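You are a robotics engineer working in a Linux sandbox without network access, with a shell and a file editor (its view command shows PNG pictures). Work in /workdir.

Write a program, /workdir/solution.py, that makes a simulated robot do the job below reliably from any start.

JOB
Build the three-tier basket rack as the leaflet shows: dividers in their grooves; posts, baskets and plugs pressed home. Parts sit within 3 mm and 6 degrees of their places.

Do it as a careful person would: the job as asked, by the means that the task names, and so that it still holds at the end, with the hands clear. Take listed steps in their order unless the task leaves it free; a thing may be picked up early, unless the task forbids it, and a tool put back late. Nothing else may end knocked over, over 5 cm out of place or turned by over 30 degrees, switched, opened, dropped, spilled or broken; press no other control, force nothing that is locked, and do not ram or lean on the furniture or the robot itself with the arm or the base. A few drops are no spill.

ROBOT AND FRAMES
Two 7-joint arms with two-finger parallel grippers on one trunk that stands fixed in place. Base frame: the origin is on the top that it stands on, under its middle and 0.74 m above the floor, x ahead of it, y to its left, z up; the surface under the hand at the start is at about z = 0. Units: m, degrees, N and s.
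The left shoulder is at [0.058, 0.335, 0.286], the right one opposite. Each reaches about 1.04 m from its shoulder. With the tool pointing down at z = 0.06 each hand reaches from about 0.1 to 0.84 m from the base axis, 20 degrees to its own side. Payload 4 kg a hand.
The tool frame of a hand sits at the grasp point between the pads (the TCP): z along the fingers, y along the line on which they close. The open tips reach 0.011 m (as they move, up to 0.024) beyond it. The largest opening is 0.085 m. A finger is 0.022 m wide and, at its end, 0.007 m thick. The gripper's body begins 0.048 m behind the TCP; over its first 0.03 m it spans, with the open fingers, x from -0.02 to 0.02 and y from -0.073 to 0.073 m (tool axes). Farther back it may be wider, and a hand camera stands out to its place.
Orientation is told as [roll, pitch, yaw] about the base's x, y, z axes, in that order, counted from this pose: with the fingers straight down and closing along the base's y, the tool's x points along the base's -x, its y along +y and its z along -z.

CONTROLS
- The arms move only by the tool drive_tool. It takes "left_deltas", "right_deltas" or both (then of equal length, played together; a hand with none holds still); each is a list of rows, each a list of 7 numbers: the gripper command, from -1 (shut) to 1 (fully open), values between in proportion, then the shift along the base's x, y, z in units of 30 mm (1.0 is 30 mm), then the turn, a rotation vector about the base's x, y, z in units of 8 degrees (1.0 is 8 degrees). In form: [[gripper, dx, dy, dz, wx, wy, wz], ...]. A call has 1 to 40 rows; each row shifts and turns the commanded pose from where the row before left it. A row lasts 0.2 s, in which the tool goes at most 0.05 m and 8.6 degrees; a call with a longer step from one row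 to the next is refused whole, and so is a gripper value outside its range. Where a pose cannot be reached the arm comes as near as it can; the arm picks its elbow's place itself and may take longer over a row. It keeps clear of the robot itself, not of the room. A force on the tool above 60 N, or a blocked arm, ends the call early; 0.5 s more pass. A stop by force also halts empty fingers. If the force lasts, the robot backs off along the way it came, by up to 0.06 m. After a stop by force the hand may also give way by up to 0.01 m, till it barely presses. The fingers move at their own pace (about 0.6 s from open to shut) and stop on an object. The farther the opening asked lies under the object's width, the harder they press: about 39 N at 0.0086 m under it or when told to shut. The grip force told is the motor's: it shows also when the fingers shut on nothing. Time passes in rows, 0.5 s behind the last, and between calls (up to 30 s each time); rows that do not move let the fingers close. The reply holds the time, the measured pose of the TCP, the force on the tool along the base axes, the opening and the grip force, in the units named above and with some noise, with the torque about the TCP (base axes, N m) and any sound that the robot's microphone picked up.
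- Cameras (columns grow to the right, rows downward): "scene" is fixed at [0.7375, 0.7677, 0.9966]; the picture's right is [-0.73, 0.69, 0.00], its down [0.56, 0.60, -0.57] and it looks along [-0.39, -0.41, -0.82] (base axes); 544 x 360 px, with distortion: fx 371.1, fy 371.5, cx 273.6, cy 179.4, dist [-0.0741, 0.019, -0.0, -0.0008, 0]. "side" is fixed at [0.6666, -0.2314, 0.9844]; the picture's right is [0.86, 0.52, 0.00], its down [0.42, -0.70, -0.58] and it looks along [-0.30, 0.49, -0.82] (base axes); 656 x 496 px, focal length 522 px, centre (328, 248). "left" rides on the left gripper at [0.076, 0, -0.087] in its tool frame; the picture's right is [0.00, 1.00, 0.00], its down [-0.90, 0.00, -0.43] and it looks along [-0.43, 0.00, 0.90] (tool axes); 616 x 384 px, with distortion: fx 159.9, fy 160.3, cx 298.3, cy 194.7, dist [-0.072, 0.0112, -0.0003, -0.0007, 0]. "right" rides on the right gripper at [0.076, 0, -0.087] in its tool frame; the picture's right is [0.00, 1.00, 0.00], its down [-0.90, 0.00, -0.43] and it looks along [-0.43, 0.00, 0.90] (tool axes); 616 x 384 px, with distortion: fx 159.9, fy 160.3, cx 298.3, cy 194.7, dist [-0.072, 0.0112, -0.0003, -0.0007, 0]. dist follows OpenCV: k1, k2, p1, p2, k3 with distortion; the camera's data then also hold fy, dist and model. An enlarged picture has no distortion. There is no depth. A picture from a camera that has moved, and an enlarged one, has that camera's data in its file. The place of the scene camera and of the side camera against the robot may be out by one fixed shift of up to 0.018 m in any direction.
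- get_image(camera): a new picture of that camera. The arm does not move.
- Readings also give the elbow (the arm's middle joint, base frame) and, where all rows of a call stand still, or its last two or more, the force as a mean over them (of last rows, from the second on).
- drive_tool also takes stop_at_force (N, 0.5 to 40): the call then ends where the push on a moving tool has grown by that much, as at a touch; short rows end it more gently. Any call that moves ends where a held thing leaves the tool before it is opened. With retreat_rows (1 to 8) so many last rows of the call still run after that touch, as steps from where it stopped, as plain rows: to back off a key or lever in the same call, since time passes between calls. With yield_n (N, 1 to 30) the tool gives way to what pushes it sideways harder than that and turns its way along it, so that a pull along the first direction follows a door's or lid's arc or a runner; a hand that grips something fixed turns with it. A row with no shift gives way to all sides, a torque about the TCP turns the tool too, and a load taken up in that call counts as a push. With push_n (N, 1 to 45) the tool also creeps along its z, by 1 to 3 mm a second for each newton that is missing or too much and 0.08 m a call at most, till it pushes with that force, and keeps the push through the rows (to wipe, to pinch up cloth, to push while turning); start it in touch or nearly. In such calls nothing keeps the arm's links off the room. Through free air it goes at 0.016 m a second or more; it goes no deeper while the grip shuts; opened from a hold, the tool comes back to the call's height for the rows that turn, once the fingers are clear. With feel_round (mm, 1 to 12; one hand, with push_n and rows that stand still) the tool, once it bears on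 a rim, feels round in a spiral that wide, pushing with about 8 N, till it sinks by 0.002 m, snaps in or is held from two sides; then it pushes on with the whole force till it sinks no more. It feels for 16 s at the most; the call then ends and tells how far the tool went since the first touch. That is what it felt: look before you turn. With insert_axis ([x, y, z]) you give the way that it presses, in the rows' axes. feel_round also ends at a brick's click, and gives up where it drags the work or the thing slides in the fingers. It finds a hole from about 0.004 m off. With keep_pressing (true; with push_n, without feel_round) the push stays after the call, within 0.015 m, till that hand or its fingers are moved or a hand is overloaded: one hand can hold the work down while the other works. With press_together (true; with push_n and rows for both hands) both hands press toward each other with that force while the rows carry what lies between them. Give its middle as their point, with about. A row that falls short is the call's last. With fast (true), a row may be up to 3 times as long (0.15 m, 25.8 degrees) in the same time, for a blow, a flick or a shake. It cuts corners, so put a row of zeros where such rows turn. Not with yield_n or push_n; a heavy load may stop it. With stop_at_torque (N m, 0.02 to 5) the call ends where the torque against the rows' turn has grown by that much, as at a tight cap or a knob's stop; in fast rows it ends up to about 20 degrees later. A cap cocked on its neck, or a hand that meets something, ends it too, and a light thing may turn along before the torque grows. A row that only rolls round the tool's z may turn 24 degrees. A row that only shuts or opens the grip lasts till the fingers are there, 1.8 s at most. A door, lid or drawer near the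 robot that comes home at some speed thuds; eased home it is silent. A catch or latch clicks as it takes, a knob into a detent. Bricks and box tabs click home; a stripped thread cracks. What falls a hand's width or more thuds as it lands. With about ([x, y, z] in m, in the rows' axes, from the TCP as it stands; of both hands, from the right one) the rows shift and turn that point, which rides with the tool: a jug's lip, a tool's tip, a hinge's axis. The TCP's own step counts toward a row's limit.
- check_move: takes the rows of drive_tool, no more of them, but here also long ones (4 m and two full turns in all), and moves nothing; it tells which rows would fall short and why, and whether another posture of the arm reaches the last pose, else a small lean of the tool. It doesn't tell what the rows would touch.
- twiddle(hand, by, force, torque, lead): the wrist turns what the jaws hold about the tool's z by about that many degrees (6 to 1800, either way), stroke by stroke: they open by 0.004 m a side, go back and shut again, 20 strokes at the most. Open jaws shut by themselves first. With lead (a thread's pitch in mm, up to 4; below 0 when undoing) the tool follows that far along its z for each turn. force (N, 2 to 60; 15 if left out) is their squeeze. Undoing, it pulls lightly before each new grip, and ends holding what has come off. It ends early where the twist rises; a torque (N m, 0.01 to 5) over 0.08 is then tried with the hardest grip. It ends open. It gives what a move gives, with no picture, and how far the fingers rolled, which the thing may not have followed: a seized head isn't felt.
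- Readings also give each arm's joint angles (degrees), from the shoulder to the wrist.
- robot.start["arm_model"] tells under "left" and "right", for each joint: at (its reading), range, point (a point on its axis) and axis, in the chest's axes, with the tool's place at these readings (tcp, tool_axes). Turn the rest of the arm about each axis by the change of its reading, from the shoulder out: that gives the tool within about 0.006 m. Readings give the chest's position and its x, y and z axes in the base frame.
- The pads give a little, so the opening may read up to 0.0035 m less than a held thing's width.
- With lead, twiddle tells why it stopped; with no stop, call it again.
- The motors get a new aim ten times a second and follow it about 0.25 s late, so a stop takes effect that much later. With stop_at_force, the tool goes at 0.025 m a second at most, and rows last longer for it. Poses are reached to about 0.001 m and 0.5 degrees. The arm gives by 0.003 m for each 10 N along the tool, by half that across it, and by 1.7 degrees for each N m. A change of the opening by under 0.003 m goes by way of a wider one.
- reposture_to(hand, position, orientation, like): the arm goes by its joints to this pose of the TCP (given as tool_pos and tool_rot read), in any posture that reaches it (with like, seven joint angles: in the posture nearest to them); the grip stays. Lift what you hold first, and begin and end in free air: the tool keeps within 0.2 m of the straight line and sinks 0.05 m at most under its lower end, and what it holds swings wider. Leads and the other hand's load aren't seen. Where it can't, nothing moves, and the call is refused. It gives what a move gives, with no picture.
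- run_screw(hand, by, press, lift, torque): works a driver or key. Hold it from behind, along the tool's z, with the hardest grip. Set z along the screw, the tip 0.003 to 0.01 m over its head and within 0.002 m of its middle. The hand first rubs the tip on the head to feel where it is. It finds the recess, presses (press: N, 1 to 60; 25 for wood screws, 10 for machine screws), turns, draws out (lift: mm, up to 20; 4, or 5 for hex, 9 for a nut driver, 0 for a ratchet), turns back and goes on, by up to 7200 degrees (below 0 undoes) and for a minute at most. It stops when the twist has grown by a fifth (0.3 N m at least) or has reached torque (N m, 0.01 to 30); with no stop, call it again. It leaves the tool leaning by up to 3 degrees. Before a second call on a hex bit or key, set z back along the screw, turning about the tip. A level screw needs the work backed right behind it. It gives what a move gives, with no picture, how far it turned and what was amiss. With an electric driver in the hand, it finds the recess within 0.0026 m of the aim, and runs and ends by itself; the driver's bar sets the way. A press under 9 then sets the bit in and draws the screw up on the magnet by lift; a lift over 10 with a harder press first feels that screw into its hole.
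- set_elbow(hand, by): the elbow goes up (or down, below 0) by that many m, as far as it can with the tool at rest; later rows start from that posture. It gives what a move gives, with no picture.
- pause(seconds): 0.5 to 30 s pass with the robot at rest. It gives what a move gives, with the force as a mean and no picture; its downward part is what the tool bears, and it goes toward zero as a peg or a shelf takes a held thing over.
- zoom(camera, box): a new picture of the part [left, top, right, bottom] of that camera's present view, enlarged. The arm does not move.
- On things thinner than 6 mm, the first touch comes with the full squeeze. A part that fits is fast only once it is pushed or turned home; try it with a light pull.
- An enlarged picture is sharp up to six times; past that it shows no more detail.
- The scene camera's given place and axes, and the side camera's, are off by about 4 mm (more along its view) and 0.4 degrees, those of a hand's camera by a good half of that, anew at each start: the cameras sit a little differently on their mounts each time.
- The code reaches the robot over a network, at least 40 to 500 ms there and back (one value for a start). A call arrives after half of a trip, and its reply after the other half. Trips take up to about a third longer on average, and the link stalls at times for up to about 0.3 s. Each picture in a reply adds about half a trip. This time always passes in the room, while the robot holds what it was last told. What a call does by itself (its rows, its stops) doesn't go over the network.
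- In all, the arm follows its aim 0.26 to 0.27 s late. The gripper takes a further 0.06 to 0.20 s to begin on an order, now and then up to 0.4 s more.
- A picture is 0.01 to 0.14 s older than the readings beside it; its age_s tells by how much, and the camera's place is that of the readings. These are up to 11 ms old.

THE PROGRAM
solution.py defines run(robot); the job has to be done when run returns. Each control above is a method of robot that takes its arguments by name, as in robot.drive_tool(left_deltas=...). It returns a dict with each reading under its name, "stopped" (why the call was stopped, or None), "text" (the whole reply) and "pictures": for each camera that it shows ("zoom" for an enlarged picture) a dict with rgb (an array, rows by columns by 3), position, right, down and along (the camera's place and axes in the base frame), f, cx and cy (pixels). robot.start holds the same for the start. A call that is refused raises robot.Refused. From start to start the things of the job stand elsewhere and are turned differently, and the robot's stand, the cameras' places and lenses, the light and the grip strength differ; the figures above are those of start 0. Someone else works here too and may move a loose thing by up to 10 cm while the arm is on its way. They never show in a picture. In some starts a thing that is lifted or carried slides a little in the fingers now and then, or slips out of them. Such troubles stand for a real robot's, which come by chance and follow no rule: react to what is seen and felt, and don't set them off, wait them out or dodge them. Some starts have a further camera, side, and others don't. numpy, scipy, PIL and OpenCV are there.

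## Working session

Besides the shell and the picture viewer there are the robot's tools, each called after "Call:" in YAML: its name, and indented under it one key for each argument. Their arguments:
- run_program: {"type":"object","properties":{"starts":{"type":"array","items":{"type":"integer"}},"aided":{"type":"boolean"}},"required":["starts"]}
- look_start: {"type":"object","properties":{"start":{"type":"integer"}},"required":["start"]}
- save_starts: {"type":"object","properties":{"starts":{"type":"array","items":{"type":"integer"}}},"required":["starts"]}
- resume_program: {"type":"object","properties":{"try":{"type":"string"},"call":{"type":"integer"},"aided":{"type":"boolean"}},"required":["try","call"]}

Start 0 reads:
t: 0.0
left_tool_pos: [0.3382, 0.5001, 0.3733]
left_tool_rot: [0.0, 0.0, 0.0]
left_contact_force: [0.7, 0.0, -0.3]
left_ft_torque: [0.0, -0.02, 0.02]
left_grip_width: 0.0852
left_grasp_force: 0.1
left_joint angles: [-18.9, 1.4, 13.2, 93.0, -0.3, 85.7, -147.8]
left_elbow: [0.0707, 0.3396, 0.7061]
right_tool_pos: [0.3738, 0.0421, 0.2559]
right_tool_rot: [0.0, 0.0, 0.0]
right_contact_force: [0.3, 0.7, -0.2]
right_ft_torque: [-0.02, 0.02, 0.0]
right_grip_width: 0.0853
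right_grasp_force: 0.1
right_joint angles: [49.8, 26.5, 0.2, 81.5, -0.1, 72.0, 130.4]
right_elbow: [0.187, -0.1905, 0.66]
chest position: [-0.0, -0.0002, 0.2859]
chest axes: [[1.0, -0.0002, 0.0], [0.0002, 1.0, 0.0], [0.0, 0.0, 1.0]]
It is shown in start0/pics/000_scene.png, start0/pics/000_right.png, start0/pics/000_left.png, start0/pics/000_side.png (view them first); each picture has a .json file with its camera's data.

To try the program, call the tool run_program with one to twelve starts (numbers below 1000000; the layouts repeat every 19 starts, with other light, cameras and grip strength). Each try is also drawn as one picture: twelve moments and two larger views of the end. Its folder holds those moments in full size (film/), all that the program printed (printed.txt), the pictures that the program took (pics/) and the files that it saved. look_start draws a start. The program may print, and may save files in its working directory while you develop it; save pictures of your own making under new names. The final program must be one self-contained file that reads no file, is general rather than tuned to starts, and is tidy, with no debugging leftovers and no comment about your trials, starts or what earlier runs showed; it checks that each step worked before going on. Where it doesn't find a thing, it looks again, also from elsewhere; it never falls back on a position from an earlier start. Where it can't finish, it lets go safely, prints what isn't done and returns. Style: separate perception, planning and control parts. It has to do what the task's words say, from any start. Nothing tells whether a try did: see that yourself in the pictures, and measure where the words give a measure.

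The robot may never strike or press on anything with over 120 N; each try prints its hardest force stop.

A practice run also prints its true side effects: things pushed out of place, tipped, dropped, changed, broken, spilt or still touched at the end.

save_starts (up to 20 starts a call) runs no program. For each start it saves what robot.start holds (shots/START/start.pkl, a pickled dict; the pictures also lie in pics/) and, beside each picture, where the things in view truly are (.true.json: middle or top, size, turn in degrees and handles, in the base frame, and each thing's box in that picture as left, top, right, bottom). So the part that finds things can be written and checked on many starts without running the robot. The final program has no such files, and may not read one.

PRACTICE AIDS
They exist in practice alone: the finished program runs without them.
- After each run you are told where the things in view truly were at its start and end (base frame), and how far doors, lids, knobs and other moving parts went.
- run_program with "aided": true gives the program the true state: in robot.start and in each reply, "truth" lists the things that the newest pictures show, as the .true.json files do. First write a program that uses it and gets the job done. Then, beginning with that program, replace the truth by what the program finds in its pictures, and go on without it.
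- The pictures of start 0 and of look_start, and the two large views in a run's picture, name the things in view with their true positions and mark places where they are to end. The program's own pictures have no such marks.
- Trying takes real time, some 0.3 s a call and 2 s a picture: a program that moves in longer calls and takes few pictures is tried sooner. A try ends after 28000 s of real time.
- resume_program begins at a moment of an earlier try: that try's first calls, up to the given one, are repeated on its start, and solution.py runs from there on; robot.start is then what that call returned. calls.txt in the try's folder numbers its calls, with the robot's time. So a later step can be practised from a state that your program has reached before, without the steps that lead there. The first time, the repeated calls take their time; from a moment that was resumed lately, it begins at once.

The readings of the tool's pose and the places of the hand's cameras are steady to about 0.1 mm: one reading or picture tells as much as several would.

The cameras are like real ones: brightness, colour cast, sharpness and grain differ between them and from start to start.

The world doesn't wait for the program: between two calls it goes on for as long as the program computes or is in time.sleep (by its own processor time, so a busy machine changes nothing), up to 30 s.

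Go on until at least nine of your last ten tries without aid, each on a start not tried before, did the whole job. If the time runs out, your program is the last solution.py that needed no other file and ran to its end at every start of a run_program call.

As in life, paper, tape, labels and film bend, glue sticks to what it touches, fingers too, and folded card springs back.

```bash
cd /workdir; ls -laR . | head -100; nproc; free -g; python3 --version; python3 -c "import cv2, scipy, numpy; print(cv2.__version__, scipy.__version__, numpy.__version__)"
```

```text
.:
total 16
drwxr-xr-x  4 agent agent 4096 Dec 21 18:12 .
drwxr-xr-x 22 root  root  4096 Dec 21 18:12 ..
drwxr-xr-x  2 agent agent 4096 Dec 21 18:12 pics
drwxr-xr-x  3 agent agent 4096 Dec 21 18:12 start0

./pics:
total 8
drwxr-xr-x 2 agent agent 4096 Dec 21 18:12 .
drwxr-xr-x 4 agent agent 4096 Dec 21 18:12 ..

./start0:
total 12
drwxr-xr-x 3 agent agent 4096 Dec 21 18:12 .
drwxr-xr-x 4 agent agent 4096 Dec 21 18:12 ..
drwxr-xr-x 2 agent agent 4096 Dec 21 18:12 pics

./start0/pics:
total 1544
drwxr-xr-x 2 agent agent   4096 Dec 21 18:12 .
drwxr-xr-x 3 agent agent   4096 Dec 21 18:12 ..
-rw-r--r-- 1 agent agent    275 Jan  1  1970 000_left.json
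-rw-r--r-- 1 agent agent 353971 Jan  1  1970 000_left.png
-rw-r--r-- 1 agent agent    273 Jan  1  1970 000_right.json
-rw-r--r-- 1 agent agent 373890 Jan  1  1970 000_right.png
-rw-r--r-- 1 agent agent    274 Jan  1  1970 000_scene.json
-rw-r--r-- 1 agent agent 300707 Jan  1  1970 000_scene.png
-rw-r--r-- 1 agent agent    198 Jan  1  1970 000_side.json
-rw-r--r-- 1 agent agent 518628 Jan  1  1970 000_side.png
2
               total        used        free      shared  buff/cache   available
Mem:               3           0           3           0           0           3
Swap:              0           0           0
Python 3.13.15
4.12.0 1.16.1 2.3.5
```

View /workdir/start0/pics/000_scene.png

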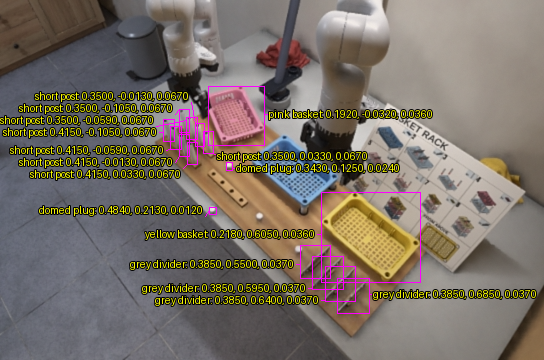

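View /workdir/start0/pics/000_right.png

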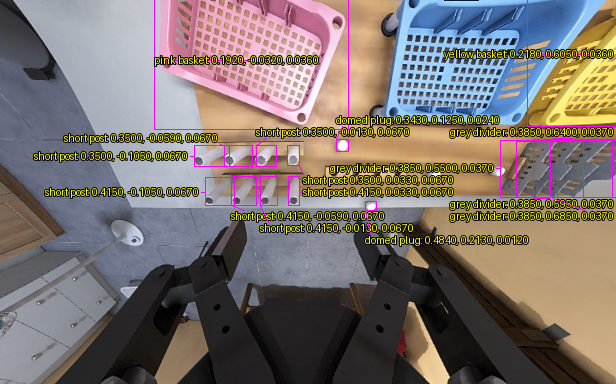

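View /workdir/start0/pics/000_left.png

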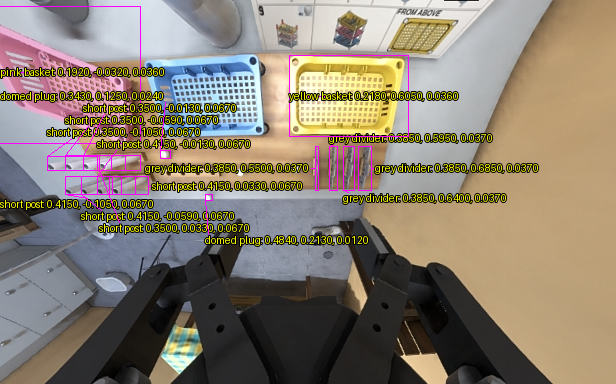

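View /workdir/start0/pics/000_side.png

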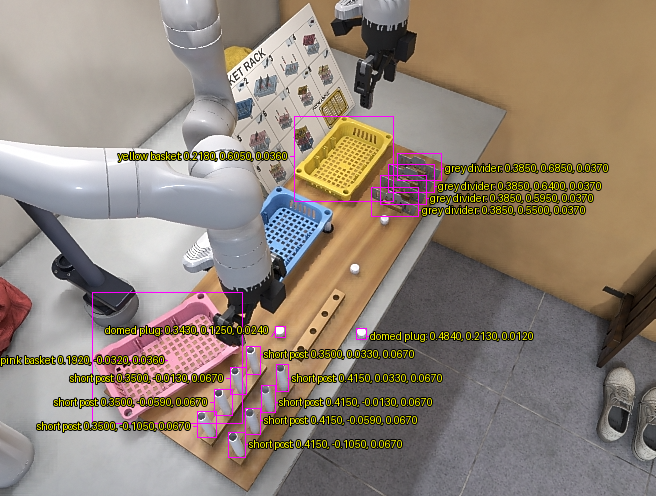

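Call:
save_starts:
  starts: [0,1,2,3,4,5,6,7,8,9,10,11,12,13,14,15,16,17,18,19]

```text
shots/0: start.pkl, pics/000_scene.true.json, pics/000_right.true.json, pics/000_left.true.json, pics/000_side.true.json
shots/1: start.pkl, pics/000_scene.true.json, pics/000_right.true.json, pics/000_left.true.json, pics/000_side.true.json
shots/2: start.pkl, pics/000_scene.true.json, pics/000_right.true.json, pics/000_left.true.json, pics/000_side.true.json
shots/3: start.pkl, pics/000_scene.true.json, pics/000_right.true.json, pics/000_left.true.json, pics/000_side.true.json
shots/4: start.pkl, pics/000_scene.true.json, pics/000_right.true.json, pics/000_left.true.json, pics/000_side.true.json
shots/5: start.pkl, pics/000_scene.true.json, pics/000_right.true.json, pics/000_left.true.json, pics/000_side.true.json
shots/6: start.pkl, pics/000_scene.true.json, pics/000_right.true.json, pics/000_left.true.json, pics/000_side.true.json
shots/7: start.pkl, pics/000_scene.true.json, pics/000_right.true.json, pics/000_left.true.json, pics/000_side.true.json
shots/8: start.pkl, pics/000_scene.true.json, pics/000_right.true.json, pics/000_left.true.json, pics/000_side.true.json
shots/9: start.pkl, pics/000_scene.true.json, pics/000_right.true.json, pics/000_left.true.json, pics/000_side.true.json
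shots/10: start.pkl, pics/000_scene.true.json, pics/000_right.true.json, pics/000_left.true.json, pics/000_side.true.json
shots/11: start.pkl, pics/000_scene.true.json, pics/000_right.true.json, pics/000_left.true.json, pics/000_side.true.json
shots/12: start.pkl, pics/000_scene.true.json, pics/000_right.true.json, pics/000_left.true.json, pics/000_side.true.json
shots/13: start.pkl, pics/000_scene.true.json, pics/000_right.true.json, pics/000_left.true.json, pics/000_side.true.json
shots/14: start.pkl, pics/000_scene.true.json, pics/000_right.true.json, pics/000_left.true.json, pics/000_side.true.json
shots/15: start.pkl, pics/000_scene.true.json, pics/000_right.true.json, pics/000_left.true.json, pics/000_side.true.json
shots/16: start.pkl, pics/000_scene.true.json, pics/000_right.true.json, pics/000_left.true.json, pics/000_side.true.json
shots/17: start.pkl, pics/000_scene.true.json, pics/000_right.true.json, pics/000_left.true.json, pics/000_side.true.json
shots/18: start.pkl, pics/000_scene.true.json, pics/000_right.true.json, pics/000_left.true.json, pics/000_side.true.json
shots/19: start.pkl, pics/000_scene.true.json, pics/000_right.true.json, pics/000_left.true.json, pics/000_side.true.json
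```

```bash
cd /workdir; cat start0/pics/*.json
```

```text
{"position": [0.2635, 0.4999, 0.4604], "right": [0.0002, 1.0, 0.0001], "down": [0.9031, -0.0003, 0.4295], "along": [0.4295, -0.0001, -0.9031], "f": 159.9, "cx": 298.3, "cy": 194.7, "fy": 160.3, "dist": [-0.072, 0.0112, -0.0003, -0.0007, 0], "model": "radial", "age_s": 0.049}{"position": [0.2983, 0.0408, 0.343], "right": [0.0004, 1.0, 0.0005], "down": [0.9031, -0.0005, 0.4296], "along": [0.4296, 0.0002, -0.9031], "f": 159.9, "cx": 298.3, "cy": 194.7, "fy": 160.3, "dist": [-0.072, 0.0112, -0.0003, -0.0007, 0], "model": "radial", "age_s": 0.046}{"position": [0.7375, 0.7677, 0.9966], "right": [-0.7272, 0.6864, 0.0], "down": [0.5639, 0.5974, -0.5702], "along": [-0.3914, -0.4146, -0.8215], "f": 371.1, "cx": 273.6, "cy": 179.4, "fy": 371.5, "dist": [-0.0741, 0.019, -0.0, -0.0008, 0], "model": "radial", "age_s": 0.108}{"position": [0.6666, -0.2314, 0.9844], "right": [0.8551, 0.5184, 0.0], "down": [0.4229, -0.6977, -0.5782], "along": [-0.2997, 0.4945, -0.8159], "f": 521.7, "cx": 328.0, "cy": 248.0, "age_s": 0.083}
```

```bash
cd /workdir; ls -R shots/0; for c in scene right left side; do echo $c; cat shots/0/pics/000_$c.true.json; echo; done; python3 -c "
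import pickle
s=pickle.load(open('shots/0/start.pkl','rb'))
for k,v in s.items():
    if k=='pictures':
        for c,p in v.items(): print(c,{a:(b if a!='rgb' else b.shape) for a,b in p.items()})
    else: print(k,v)
"
```

```text
shots/0:
pics
start.pkl

shots/0/pics:
000_left.json
000_left.png
000_left.true.json
000_right.json
000_right.png
000_right.true.json
000_scene.json
000_scene.png
000_scene.true.json
000_side.json
000_side.png
000_side.true.json
scene
{"time_s": 0.0, "things": [{"name": "grey divider", "centre": [0.385, 0.55, 0.037], "size": [0.002, 0.122, 0.049], "yaw": 90.0, "tilt": 0, "foot_top_z": [0.012, 0.061], "box": [300, 245, 330, 278]}, {"name": "grey divider", "centre": [0.385, 0.595, 0.037], "size": [0.002, 0.122, 0.049], "yaw": 90.0, "tilt": 0, "foot_top_z": [0.012, 0.061], "box": [312, 256, 343, 289]}, {"name": "grey divider", "centre": [0.385, 0.64, 0.037], "size": [0.002, 0.122, 0.049], "yaw": 90.0, "tilt": 0, "foot_top_z": [0.012, 0.061], "box": [325, 266, 355, 301]}, {"name": "grey divider", "centre": [0.385, 0.685, 0.037], "size": [0.002, 0.122, 0.049], "yaw": 90.0, "tilt": 0, "foot_top_z": [0.012, 0.061], "box": [337, 278, 369, 313]}, {"name": "pink basket", "centre": [0.192, -0.032, 0.036], "size": [0.244, 0.156, 0.048], "yaw": 68.0, "tilt": 0, "foot_top_z": [0.012, 0.06], "box": [208, 86, 264, 145]}, {"name": "yellow basket", "centre": [0.218, 0.605, 0.036], "size": [0.244, 0.156, 0.048], "yaw": 90.0, "tilt": 0, "foot_top_z": [0.012, 0.06], "box": [321, 192, 420, 282]}, {"name": "short post", "centre": [0.415, -0.105, 0.067], "size": [0.017, 0.017, 0.105], "yaw": 90.0, "tilt": 0, "foot_top_z": [0.015, 0.119], "box": [163, 119, 174, 141]}, {"name": "short post", "centre": [0.415, -0.059, 0.067], "size": [0.017, 0.017, 0.105], "yaw": 90.0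, "tilt": 0, "foot_top_z": [0.015, 0.119], "box": [170, 126, 181, 149]}, {"name": "short post", "centre": [0.415, -0.013, 0.067], "size": [0.017, 0.017, 0.105], "yaw": 90.0, "tilt": 0, "foot_top_z": [0.015, 0.119], "box": [179, 134, 189, 156]}, {"name": "short post", "centre": [0.415, 0.033, 0.067], "size": [0.017, 0.017, 0.105], "yaw": 90.0, "tilt": 0, "foot_top_z": [0.015, 0.119], "box": [187, 142, 197, 164]}, {"name": "short post", "centre": [0.35, -0.105, 0.067], "size": [0.017, 0.017, 0.105], "yaw": 90.0, "tilt": 0, "foot_top_z": [0.015, 0.119], "box": [179, 109, 189, 132]}, {"name": "short post", "centre": [0.35, -0.059, 0.067], "size": [0.017, 0.017, 0.105], "yaw": 90.0, "tilt": 0, "foot_top_z": [0.015, 0.119], "box": [186, 117, 197, 139]}, {"name": "short post", "centre": [0.35, -0.013, 0.067], "size": [0.017, 0.017, 0.105], "yaw": 90.0, "tilt": 0, "foot_top_z": [0.015, 0.119], "box": [195, 123, 204, 146]}, {"name": "short post", "centre": [0.35, 0.033, 0.067], "size": [0.017, 0.017, 0.105], "yaw": 90.0, "tilt": 0, "foot_top_z": [0.015, 0.119], "box": [203, 131, 213, 153]}, {"name": "domed plug", "centre": [0.343, 0.125, 0.024], "size": [0.02, 0.02, 0.023], "yaw": -44.0, "tilt": 0, "foot_top_z": [0.012, 0.035], "box": [226, 162, 232, 170]}, {"name": "domed plug", "centre": [0.484, 0.213, 0.012], "size": [0.02, 0.02, 0.023], "yaw": 135.0, "tilt": 0, "foot_top_z": [0.0, 0.023], "box": [209, 207, 216, 214]}]}
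right
{"time_s": 0.0, "things": [{"name": "grey divider", "centre": [0.385, 0.55, 0.037], "size": [0.002, 0.122, 0.049], "yaw": 90.0, "tilt": 0, "foot_top_z": [0.012, 0.061], "box": [500, 140, 557, 197]}, {"name": "grey divider", "centre": [0.385, 0.595, 0.037], "size": [0.002, 0.122, 0.049], "yaw": 90.0, "tilt": 0, "foot_top_z": [0.012, 0.061], "box": [516, 141, 583, 197]}, {"name": "grey divider", "centre": [0.385, 0.64, 0.037], "size": [0.002, 0.122, 0.049], "yaw": 90.0, "tilt": 0, "foot_top_z": [0.012, 0.061], "box": [533, 139, 612, 197]}, {"name": "grey divider", "centre": [0.385, 0.685, 0.037], "size": [0.002, 0.122, 0.049], "yaw": 90.0, "tilt": 0, "foot_top_z": [0.012, 0.061], "box": [550, 140, 619, 197]}, {"name": "pink basket", "centre": [0.192, -0.032, 0.036], "size": [0.244, 0.156, 0.048], "yaw": 68.0, "tilt": 0, "foot_top_z": [0.012, 0.06], "box": [154, -4, 348, 129]}, {"name": "yellow basket", "centre": [0.218, 0.605, 0.036], "size": [0.244, 0.156, 0.048], "yaw": 90.0, "tilt": 0, "foot_top_z": [0.012, 0.06], "box": [527, -20, 652, 126]}, {"name": "short post", "centre": [0.415, -0.105, 0.067], "size": [0.017, 0.017, 0.105], "yaw": 90.0, "tilt": 0, "foot_top_z": [0.015, 0.119], "box": [205, 177, 234, 205]}, {"name": "short post", "centre": [0.415, -0.059, 0.067], "size": [0.017, 0.017, 0.105], "yaw": 90.0, "tilt": 0, "foot_top_z": [0.015, 0.119], "box": [231, 176, 256, 205]}, {"name": "short post", "centre": [0.415, -0.013, 0.067], "size": [0.017, 0.017, 0.105], "yaw": 90.0, "tilt": 0, "foot_top_z": [0.015, 0.119], "box": [260, 176, 277, 205]}, {"name": "short post", "centre": [0.415, 0.033, 0.067], "size": [0.017, 0.017, 0.105], "yaw": 90.0, "tilt": 0, "foot_top_z": [0.015, 0.119], "box": [288, 176, 299, 205]}, {"name": "short post", "centre": [0.35, -0.105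, 0.067], "size": [0.017, 0.017, 0.105], "yaw": 90.0, "tilt": 0, "foot_top_z": [0.015, 0.119], "box": [194, 145, 229, 166]}, {"name": "short post", "centre": [0.35, -0.059, 0.067], "size": [0.017, 0.017, 0.105], "yaw": 90.0, "tilt": 0, "foot_top_z": [0.015, 0.119], "box": [224, 145, 252, 166]}, {"name": "short post", "centre": [0.35, -0.013, 0.067], "size": [0.017, 0.017, 0.105], "yaw": 90.0, "tilt": 0, "foot_top_z": [0.015, 0.119], "box": [256, 145, 276, 166]}, {"name": "short post", "centre": [0.35, 0.033, 0.067], "size": [0.017, 0.017, 0.105], "yaw": 90.0, "tilt": 0, "foot_top_z": [0.015, 0.119], "box": [287, 145, 299, 165]}, {"name": "domed plug", "centre": [0.343, 0.125, 0.024], "size": [0.02, 0.02, 0.023], "yaw": -44.0, "tilt": 0, "foot_top_z": [0.012, 0.035], "box": [336, 139, 348, 151]}, {"name": "domed plug", "centre": [0.484, 0.213, 0.012], "size": [0.02, 0.02, 0.023], "yaw": 135.0, "tilt": 0, "foot_top_z": [0.0, 0.023], "box": [365, 201, 376, 210]}]}
left
{"time_s": 0.0, "things": [{"name": "grey divider", "centre": [0.385, 0.55, 0.037], "size": [0.002, 0.122, 0.049], "yaw": 90.0, "tilt": 0, "foot_top_z": [0.012, 0.061], "box": [315, 146, 318, 190]}, {"name": "grey divider", "centre": [0.385, 0.595, 0.037], "size": [0.002, 0.122, 0.049], "yaw": 90.0, "tilt": 0, "foot_top_z": [0.012, 0.061], "box": [329, 146, 337, 190]}, {"name": "grey divider", "centre": [0.385, 0.64, 0.037], "size": [0.002, 0.122, 0.049], "yaw": 90.0, "tilt": 0, "foot_top_z": [0.012, 0.061], "box": [343, 146, 354, 190]}, {"name": "grey divider", "centre": [0.385, 0.685, 0.037], "size": [0.002, 0.122, 0.049], "yaw": 90.0, "tilt": 0, "foot_top_z": [0.012, 0.061], "box": [358, 146, 371, 190]}, {"name": "pink basket", "centre": [0.192, -0.032, 0.036], "size": [0.244, 0.156, 0.048], "yaw": 68.0, "tilt":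 0, "foot_top_z": [0.012, 0.06], "box": [-44, 6, 140, 143]}, {"name": "yellow basket", "centre": [0.218, 0.605, 0.036], "size": [0.244, 0.156, 0.048], "yaw": 90.0, "tilt": 0, "foot_top_z": [0.012, 0.06], "box": [289, 55, 408, 136]}, {"name": "short post", "centre": [0.415, -0.105, 0.067], "size": [0.017, 0.017, 0.105], "yaw": 90.0, "tilt": 0, "foot_top_z": [0.015, 0.119], "box": [65, 176, 109, 194]}, {"name": "short post", "centre": [0.415, -0.059, 0.067], "size": [0.017, 0.017, 0.105], "yaw": 90.0, "tilt": 0, "foot_top_z": [0.015, 0.119], "box": [81, 176, 121, 194]}, {"name": "short post", "centre": [0.415, -0.013, 0.067], "size": [0.017, 0.017, 0.105], "yaw": 90.0, "tilt": 0, "foot_top_z": [0.015, 0.119], "box": [97, 176, 135, 194]}, {"name": "short post", "centre": [0.415, 0.033, 0.067], "size": [0.017, 0.017, 0.105], "yaw": 90.0, "tilt": 0, "foot_top_z": [0.015, 0.119], "box": [112, 176, 148, 194]}, {"name": "short post", "centre": [0.35, -0.105, 0.067], "size": [0.017, 0.017, 0.105], "yaw": 90.0, "tilt": 0, "foot_top_z": [0.015, 0.119], "box": [47, 156, 97, 170]}, {"name": "short post", "centre": [0.35, -0.059, 0.067], "size": [0.017, 0.017, 0.105], "yaw": 90.0, "tilt": 0, "foot_top_z": [0.015, 0.119], "box": [65, 155, 111, 170]}, {"name": "short post", "centre": [0.35, -0.013, 0.067], "size": [0.017, 0.017, 0.105], "yaw": 90.0, "tilt": 0, "foot_top_z": [0.015, 0.119], "box": [83, 155, 125, 170]}, {"name": "short post", "centre": [0.35, 0.033, 0.067], "size": [0.017, 0.017, 0.105], "yaw": 90.0, "tilt": 0, "foot_top_z": [0.015, 0.119], "box": [99, 155, 140, 170]}, {"name": "domed plug", "centre": [0.343, 0.125, 0.024], "size": [0.02, 0.02, 0.023], "yaw": -44.0, "tilt": 0, "foot_top_z": [0.012, 0.035], "box": [160, 150, 170, 158]}, {"name": "domed plug", "centre": [0.484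, 0.213, 0.012], "size": [0.02, 0.02, 0.023], "yaw": 135.0, "tilt": 0, "foot_top_z": [0.0, 0.023], "box": [205, 194, 212, 200]}]}
side
{"time_s": 0.0, "things": [{"name": "grey divider", "centre": [0.385, 0.55, 0.037], "size": [0.002, 0.122, 0.049], "yaw": 90.0, "tilt": 0, "foot_top_z": [0.012, 0.061], "box": [371, 187, 418, 216]}, {"name": "grey divider", "centre": [0.385, 0.595, 0.037], "size": [0.002, 0.122, 0.049], "yaw": 90.0, "tilt": 0, "foot_top_z": [0.012, 0.061], "box": [380, 175, 426, 204]}, {"name": "grey divider", "centre": [0.385, 0.64, 0.037], "size": [0.002, 0.122, 0.049], "yaw": 90.0, "tilt": 0, "foot_top_z": [0.012, 0.061], "box": [388, 164, 434, 192]}, {"name": "grey divider", "centre": [0.385, 0.685, 0.037], "size": [0.002, 0.122, 0.049], "yaw": 90.0, "tilt": 0, "foot_top_z": [0.012, 0.061], "box": [397, 153, 441, 180]}, {"name": "pink basket", "centre": [0.192, -0.032, 0.036], "size": [0.244, 0.156, 0.048], "yaw": 68.0, "tilt": 0, "foot_top_z": [0.012, 0.06], "box": [92, 292, 242, 423]}, {"name": "yellow basket", "centre": [0.218, 0.605, 0.036], "size": [0.244, 0.156, 0.048], "yaw": 90.0, "tilt": 0, "foot_top_z": [0.012, 0.06], "box": [294, 116, 393, 201]}, {"name": "short post", "centre": [0.415, -0.105, 0.067], "size": [0.017, 0.017, 0.105], "yaw": 90.0, "tilt": 0, "foot_top_z": [0.015, 0.119], "box": [228, 432, 245, 457]}, {"name": "short post", "centre": [0.415, -0.059, 0.067], "size": [0.017, 0.017, 0.105], "yaw": 90.0, "tilt": 0, "foot_top_z": [0.015, 0.119], "box": [245, 408, 260, 434]}, {"name": "short post", "centre": [0.415, -0.013, 0.067], "size": [0.017, 0.017, 0.105], "yaw": 90.0, "tilt": 0, "foot_top_z": [0.015, 0.119], "box": [261, 385, 275, 412]}, {"name": "short post", "centre": [0.415, 0.033, 0.067], "size": [0.017, 0.017, 0.105], "yaw":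 90.0, "tilt": 0, "foot_top_z": [0.015, 0.119], "box": [276, 364, 288, 391]}, {"name": "short post", "centre": [0.35, -0.105, 0.067], "size": [0.017, 0.017, 0.105], "yaw": 90.0, "tilt": 0, "foot_top_z": [0.015, 0.119], "box": [197, 411, 216, 437]}, {"name": "short post", "centre": [0.35, -0.059, 0.067], "size": [0.017, 0.017, 0.105], "yaw": 90.0, "tilt": 0, "foot_top_z": [0.015, 0.119], "box": [214, 389, 232, 415]}, {"name": "short post", "centre": [0.35, -0.013, 0.067], "size": [0.017, 0.017, 0.105], "yaw": 90.0, "tilt": 0, "foot_top_z": [0.015, 0.119], "box": [230, 367, 246, 394]}, {"name": "short post", "centre": [0.35, 0.033, 0.067], "size": [0.017, 0.017, 0.105], "yaw": 90.0, "tilt": 0, "foot_top_z": [0.015, 0.119], "box": [246, 346, 260, 374]}, {"name": "domed plug", "centre": [0.343, 0.125, 0.024], "size": [0.02, 0.02, 0.023], "yaw": -44.0, "tilt": 0, "foot_top_z": [0.012, 0.035], "box": [275, 326, 285, 337]}, {"name": "domed plug", "centre": [0.484, 0.213, 0.012], "size": [0.02, 0.02, 0.023], "yaw": 135.0, "tilt": 0, "foot_top_z": [0.0, 0.023], "box": [356, 328, 366, 339]}]}
stopped None
text t: 0.0
left_tool_pos: [0.3382, 0.5001, 0.3733]
left_tool_rot: [0.0, 0.0, 0.0]
left_contact_force: [0.7, 0.0, -0.3]
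left_ft_torque: [0.0, -0.02, 0.02]
left_grip_width: 0.0852
left_grasp_force: 0.1
left_joint angles: [-18.9, 1.4, 13.2, 93.0, -0.3, 85.7, -147.8]
left_elbow: [0.0707, 0.3396, 0.7061]
right_tool_pos: [0.3738, 0.0421, 0.2559]
right_tool_rot: [0.0, 0.0, 0.0]
right_contact_force: [0.3, 0.7, -0.2]
right_ft_torque: [-0.02, 0.02, 0.0]
right_grip_width: 0.0853
right_grasp_force: 0.1
right_joint angles: [49.8, 26.5, 0.2, 81.5, -0.1, 72.0, 130.4]
right_elbow: [0.187, -0.1905, 0.66]
chest position: [-0.0, -0.0002, 0.2859]
chest axes: [[1.0, -0.0002, 0.0], [0.0002, 1.0, 0.0], [0.0, 0.0, 1.0]]
t 0.0
left_tool_pos [0.3382, 0.5001, 0.3733]
left_tool_rot [0.0, 0.0, 0.0]
left_contact_force [0.7, 0.0, -0.3]
left_ft_torque [0.0, -0.02, 0.02]
left_grip_width 0.0852
left_grasp_force 0.1
left_joint angles [-18.9, 1.4, 13.2, 93.0, -0.3, 85.7, -147.8]
left_elbow [0.0707, 0.3396, 0.7061]
right_tool_pos [0.3738, 0.0421, 0.2559]
right_tool_rot [0.0, 0.0, 0.0]
right_contact_force [0.3, 0.7, -0.2]
right_ft_torque [-0.02, 0.02, 0.0]
right_grip_width 0.0853
right_grasp_force 0.1
right_joint angles [49.8, 26.5, 0.2, 81.5, -0.1, 72.0, 130.4]
right_elbow [0.187, -0.1905, 0.66]
chest position [-0.0, -0.0002, 0.2859]
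chest axes [[1.0, -0.0002, 0.0], [0.0002, 1.0, 0.0], [0.0, 0.0, 1.0]]
scene {'position': array([0.7375, 0.7677, 0.9966]), 'right': array([-0.7272,  0.6864,  0.    ]), 'down': array([ 0.5639,  0.5974, -0.5702]), 'along': array([-0.3914, -0.4146, -0.8215]), 'f': 371.1, 'cx': 273.6, 'cy': 179.4, 'fy': 371.5, 'dist': array([-0.0741,  0.019 , -0.    , -0.0008,  0.    ]), 'model': 'radial', 'age_s': 0.108, 'rgb': (360, 544, 3)}
right {'position': array([0.2983, 0.0408, 0.343 ]), 'right': array([4.e-04, 1.e+00, 5.e-04]), 'down': array([ 9.031e-01, -5.000e-04,  4.296e-01]), 'along': array([ 4.296e-01,  2.000e-04, -9.031e-01]), 'f': 159.9, 'cx': 298.3, 'cy': 194.7, 'fy': 160.3, 'dist': array([-0.072 ,  0.0112, -0.0003, -0.0007,  0.    ]), 'model': 'radial', 'age_s': 0.046, 'rgb': (384, 616, 3)}
left {'position': array([0.2635, 0.4999, 0.4604]), 'right': array([2.e-04, 1.e+00, 1.e-04]), 'down': array([ 9.031e-01, -3.000e-04,  4.295e-01]), 'along': array([ 4.295e-01, -1.000e-04, -9.031e-01]), 'f': 159.9, 'cx': 298.3, 'cy': 194.7, 'fy': 160.3, 'dist': array([-0.072 ,  0.0112, -0.0003, -0.0007,  0.    ]), 'model': 'radial', 'age_s': 0.049, 'rgb': (384, 616, 3)}
side {'position': array([ 0.6666, -0.2314,  0.9844]), 'right': array([0.8551, 0.5184, 0.    ]), 'down': array([ 0.4229, -0.6977, -0.5782]), 'along': array([-0.2997,  0.4945, -0.8159]), 'f': 521.7, 'cx': 328.0, 'cy': 248.0, 'age_s': 0.083, 'rgb': (496, 656, 3)}
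arm_model {'left': {'at': [-18.94, 1.38, 13.2, 92.96, -0.32, 85.7, -147.83], 'range': [[-175.0, 175.0], [-126.0, 126.0], [-175.0, 175.0], [2.0, 145.0], [-175.0, 175.0], [-117.0, 117.0], [-175.0, 175.0]], 'point': [[0.06, 0.33, -0.1283], [0.0583, 0.3351, 0.0], [0.061, 0.3428, 0.2104], [0.0691, 0.339, 0.4206], [0.2485, 0.4442, 0.405], [0.338, 0.5003, 0.397], [0.3381, 0.5002, 0.2296]], 'axis': [[0.0, 0.0, -1.0], [-0.3246, 0.9458, 0.0], [0.0227, 0.0078, 0.9997], [-0.532, 0.8467, 0.0055], [0.8442, 0.5308, -0.0749], [-0.5323, 0.8465, 0.0], [0.0, 0.0, -1.0]], 'slides': [False, False, False, False, False, False, False], 'tcp': [0.3381, 0.5002, 0.0875], 'tool_axes': [[-1.0, 0.0002, 0.0], [0.0002, 1.0, 0.0], [0.0, 0.0, -1.0]]}, 'right': {'at': [49.81, 26.49, 0.19, 81.48, -0.09, 72.03, 130.37], 'range': [[-175.0, 175.0], [-126.0, 126.0], [-175.0, 175.0], [2.0, 145.0], [-175.0, 175.0], [-117.0, 117.0], [-175.0, 175.0]], 'point': [[0.06, -0.33, -0.1283], [0.0641, -0.3335, 0.0], [0.1295, -0.2659, 0.1883], [0.1852, -0.1901, 0.3766], [0.3088, -0.0349, 0.3123], [0.374, 0.0419, 0.2796], [0.3739, 0.0421, 0.1122]], 'axis': [[0.0, 0.0, 1.0], [-0.7639, 0.6453, 0.0], [-0.2878, -0.3408, -0.895], [-0.762, 0.6476, -0.0015], [-0.6163, -0.7246, 0.3085], [-0.7617, 0.6479, 0.0001], [0.0, -0.0002, 1.0]], 'slides': [False, False, False, False, False, False, False], 'tcp': [0.3739, 0.0421, -0.0299], 'tool_axes': [[-1.0, 0.0003, 0.0], [0.0003, 1.0, 0.0002], [0.0, 0.0002, -1.0]]}}
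```

```bash
cd /workdir; mkdir -p tmp; cat > tmp/mont.py <<'E'
import sys, cv2, numpy as np
def mont(files, cols, out, scale=1.0, labels=None):
    ims=[cv2.imread(f) if isinstance(f,str) else f for f in files]
    h=max(i.shape[0] for i in ims); w=max(i.shape[1] for i in ims)
    rows=(len(ims)+cols-1)//cols
    M=np.zeros((rows*h,cols*w,3),np.uint8)
    for k,i in enumerate(ims):
        r,c=divmod(k,cols)
        M[r*h:r*h+i.shape[0],c*w:c*w+i.shape[1]]=i
        if labels: cv2.putText(M,str(labels[k]),(c*w+5,r*h+22),0,0.7,(0,0,255),2)
    if scale!=1: M=cv2.resize(M,None,fx=scale,fy=scale,interpolation=cv2.INTER_AREA if scale<1 else cv2.INTER_CUBIC)
    cv2.imwrite(out,M)
E
python3 -c "
import sys; sys.path.insert(0,'tmp')
from mont import mont
mont([f'shots/{i}/pics/000_scene.png' for i in range(9)],3,'tmp/m1.png',labels=list(range(9)))
mont([f'shots/{i}/pics/000_scene.png' for i in range(9,20)],3,'tmp/m2.png',labels=list(range(9,20)))
"
```

```text
(no output)
```

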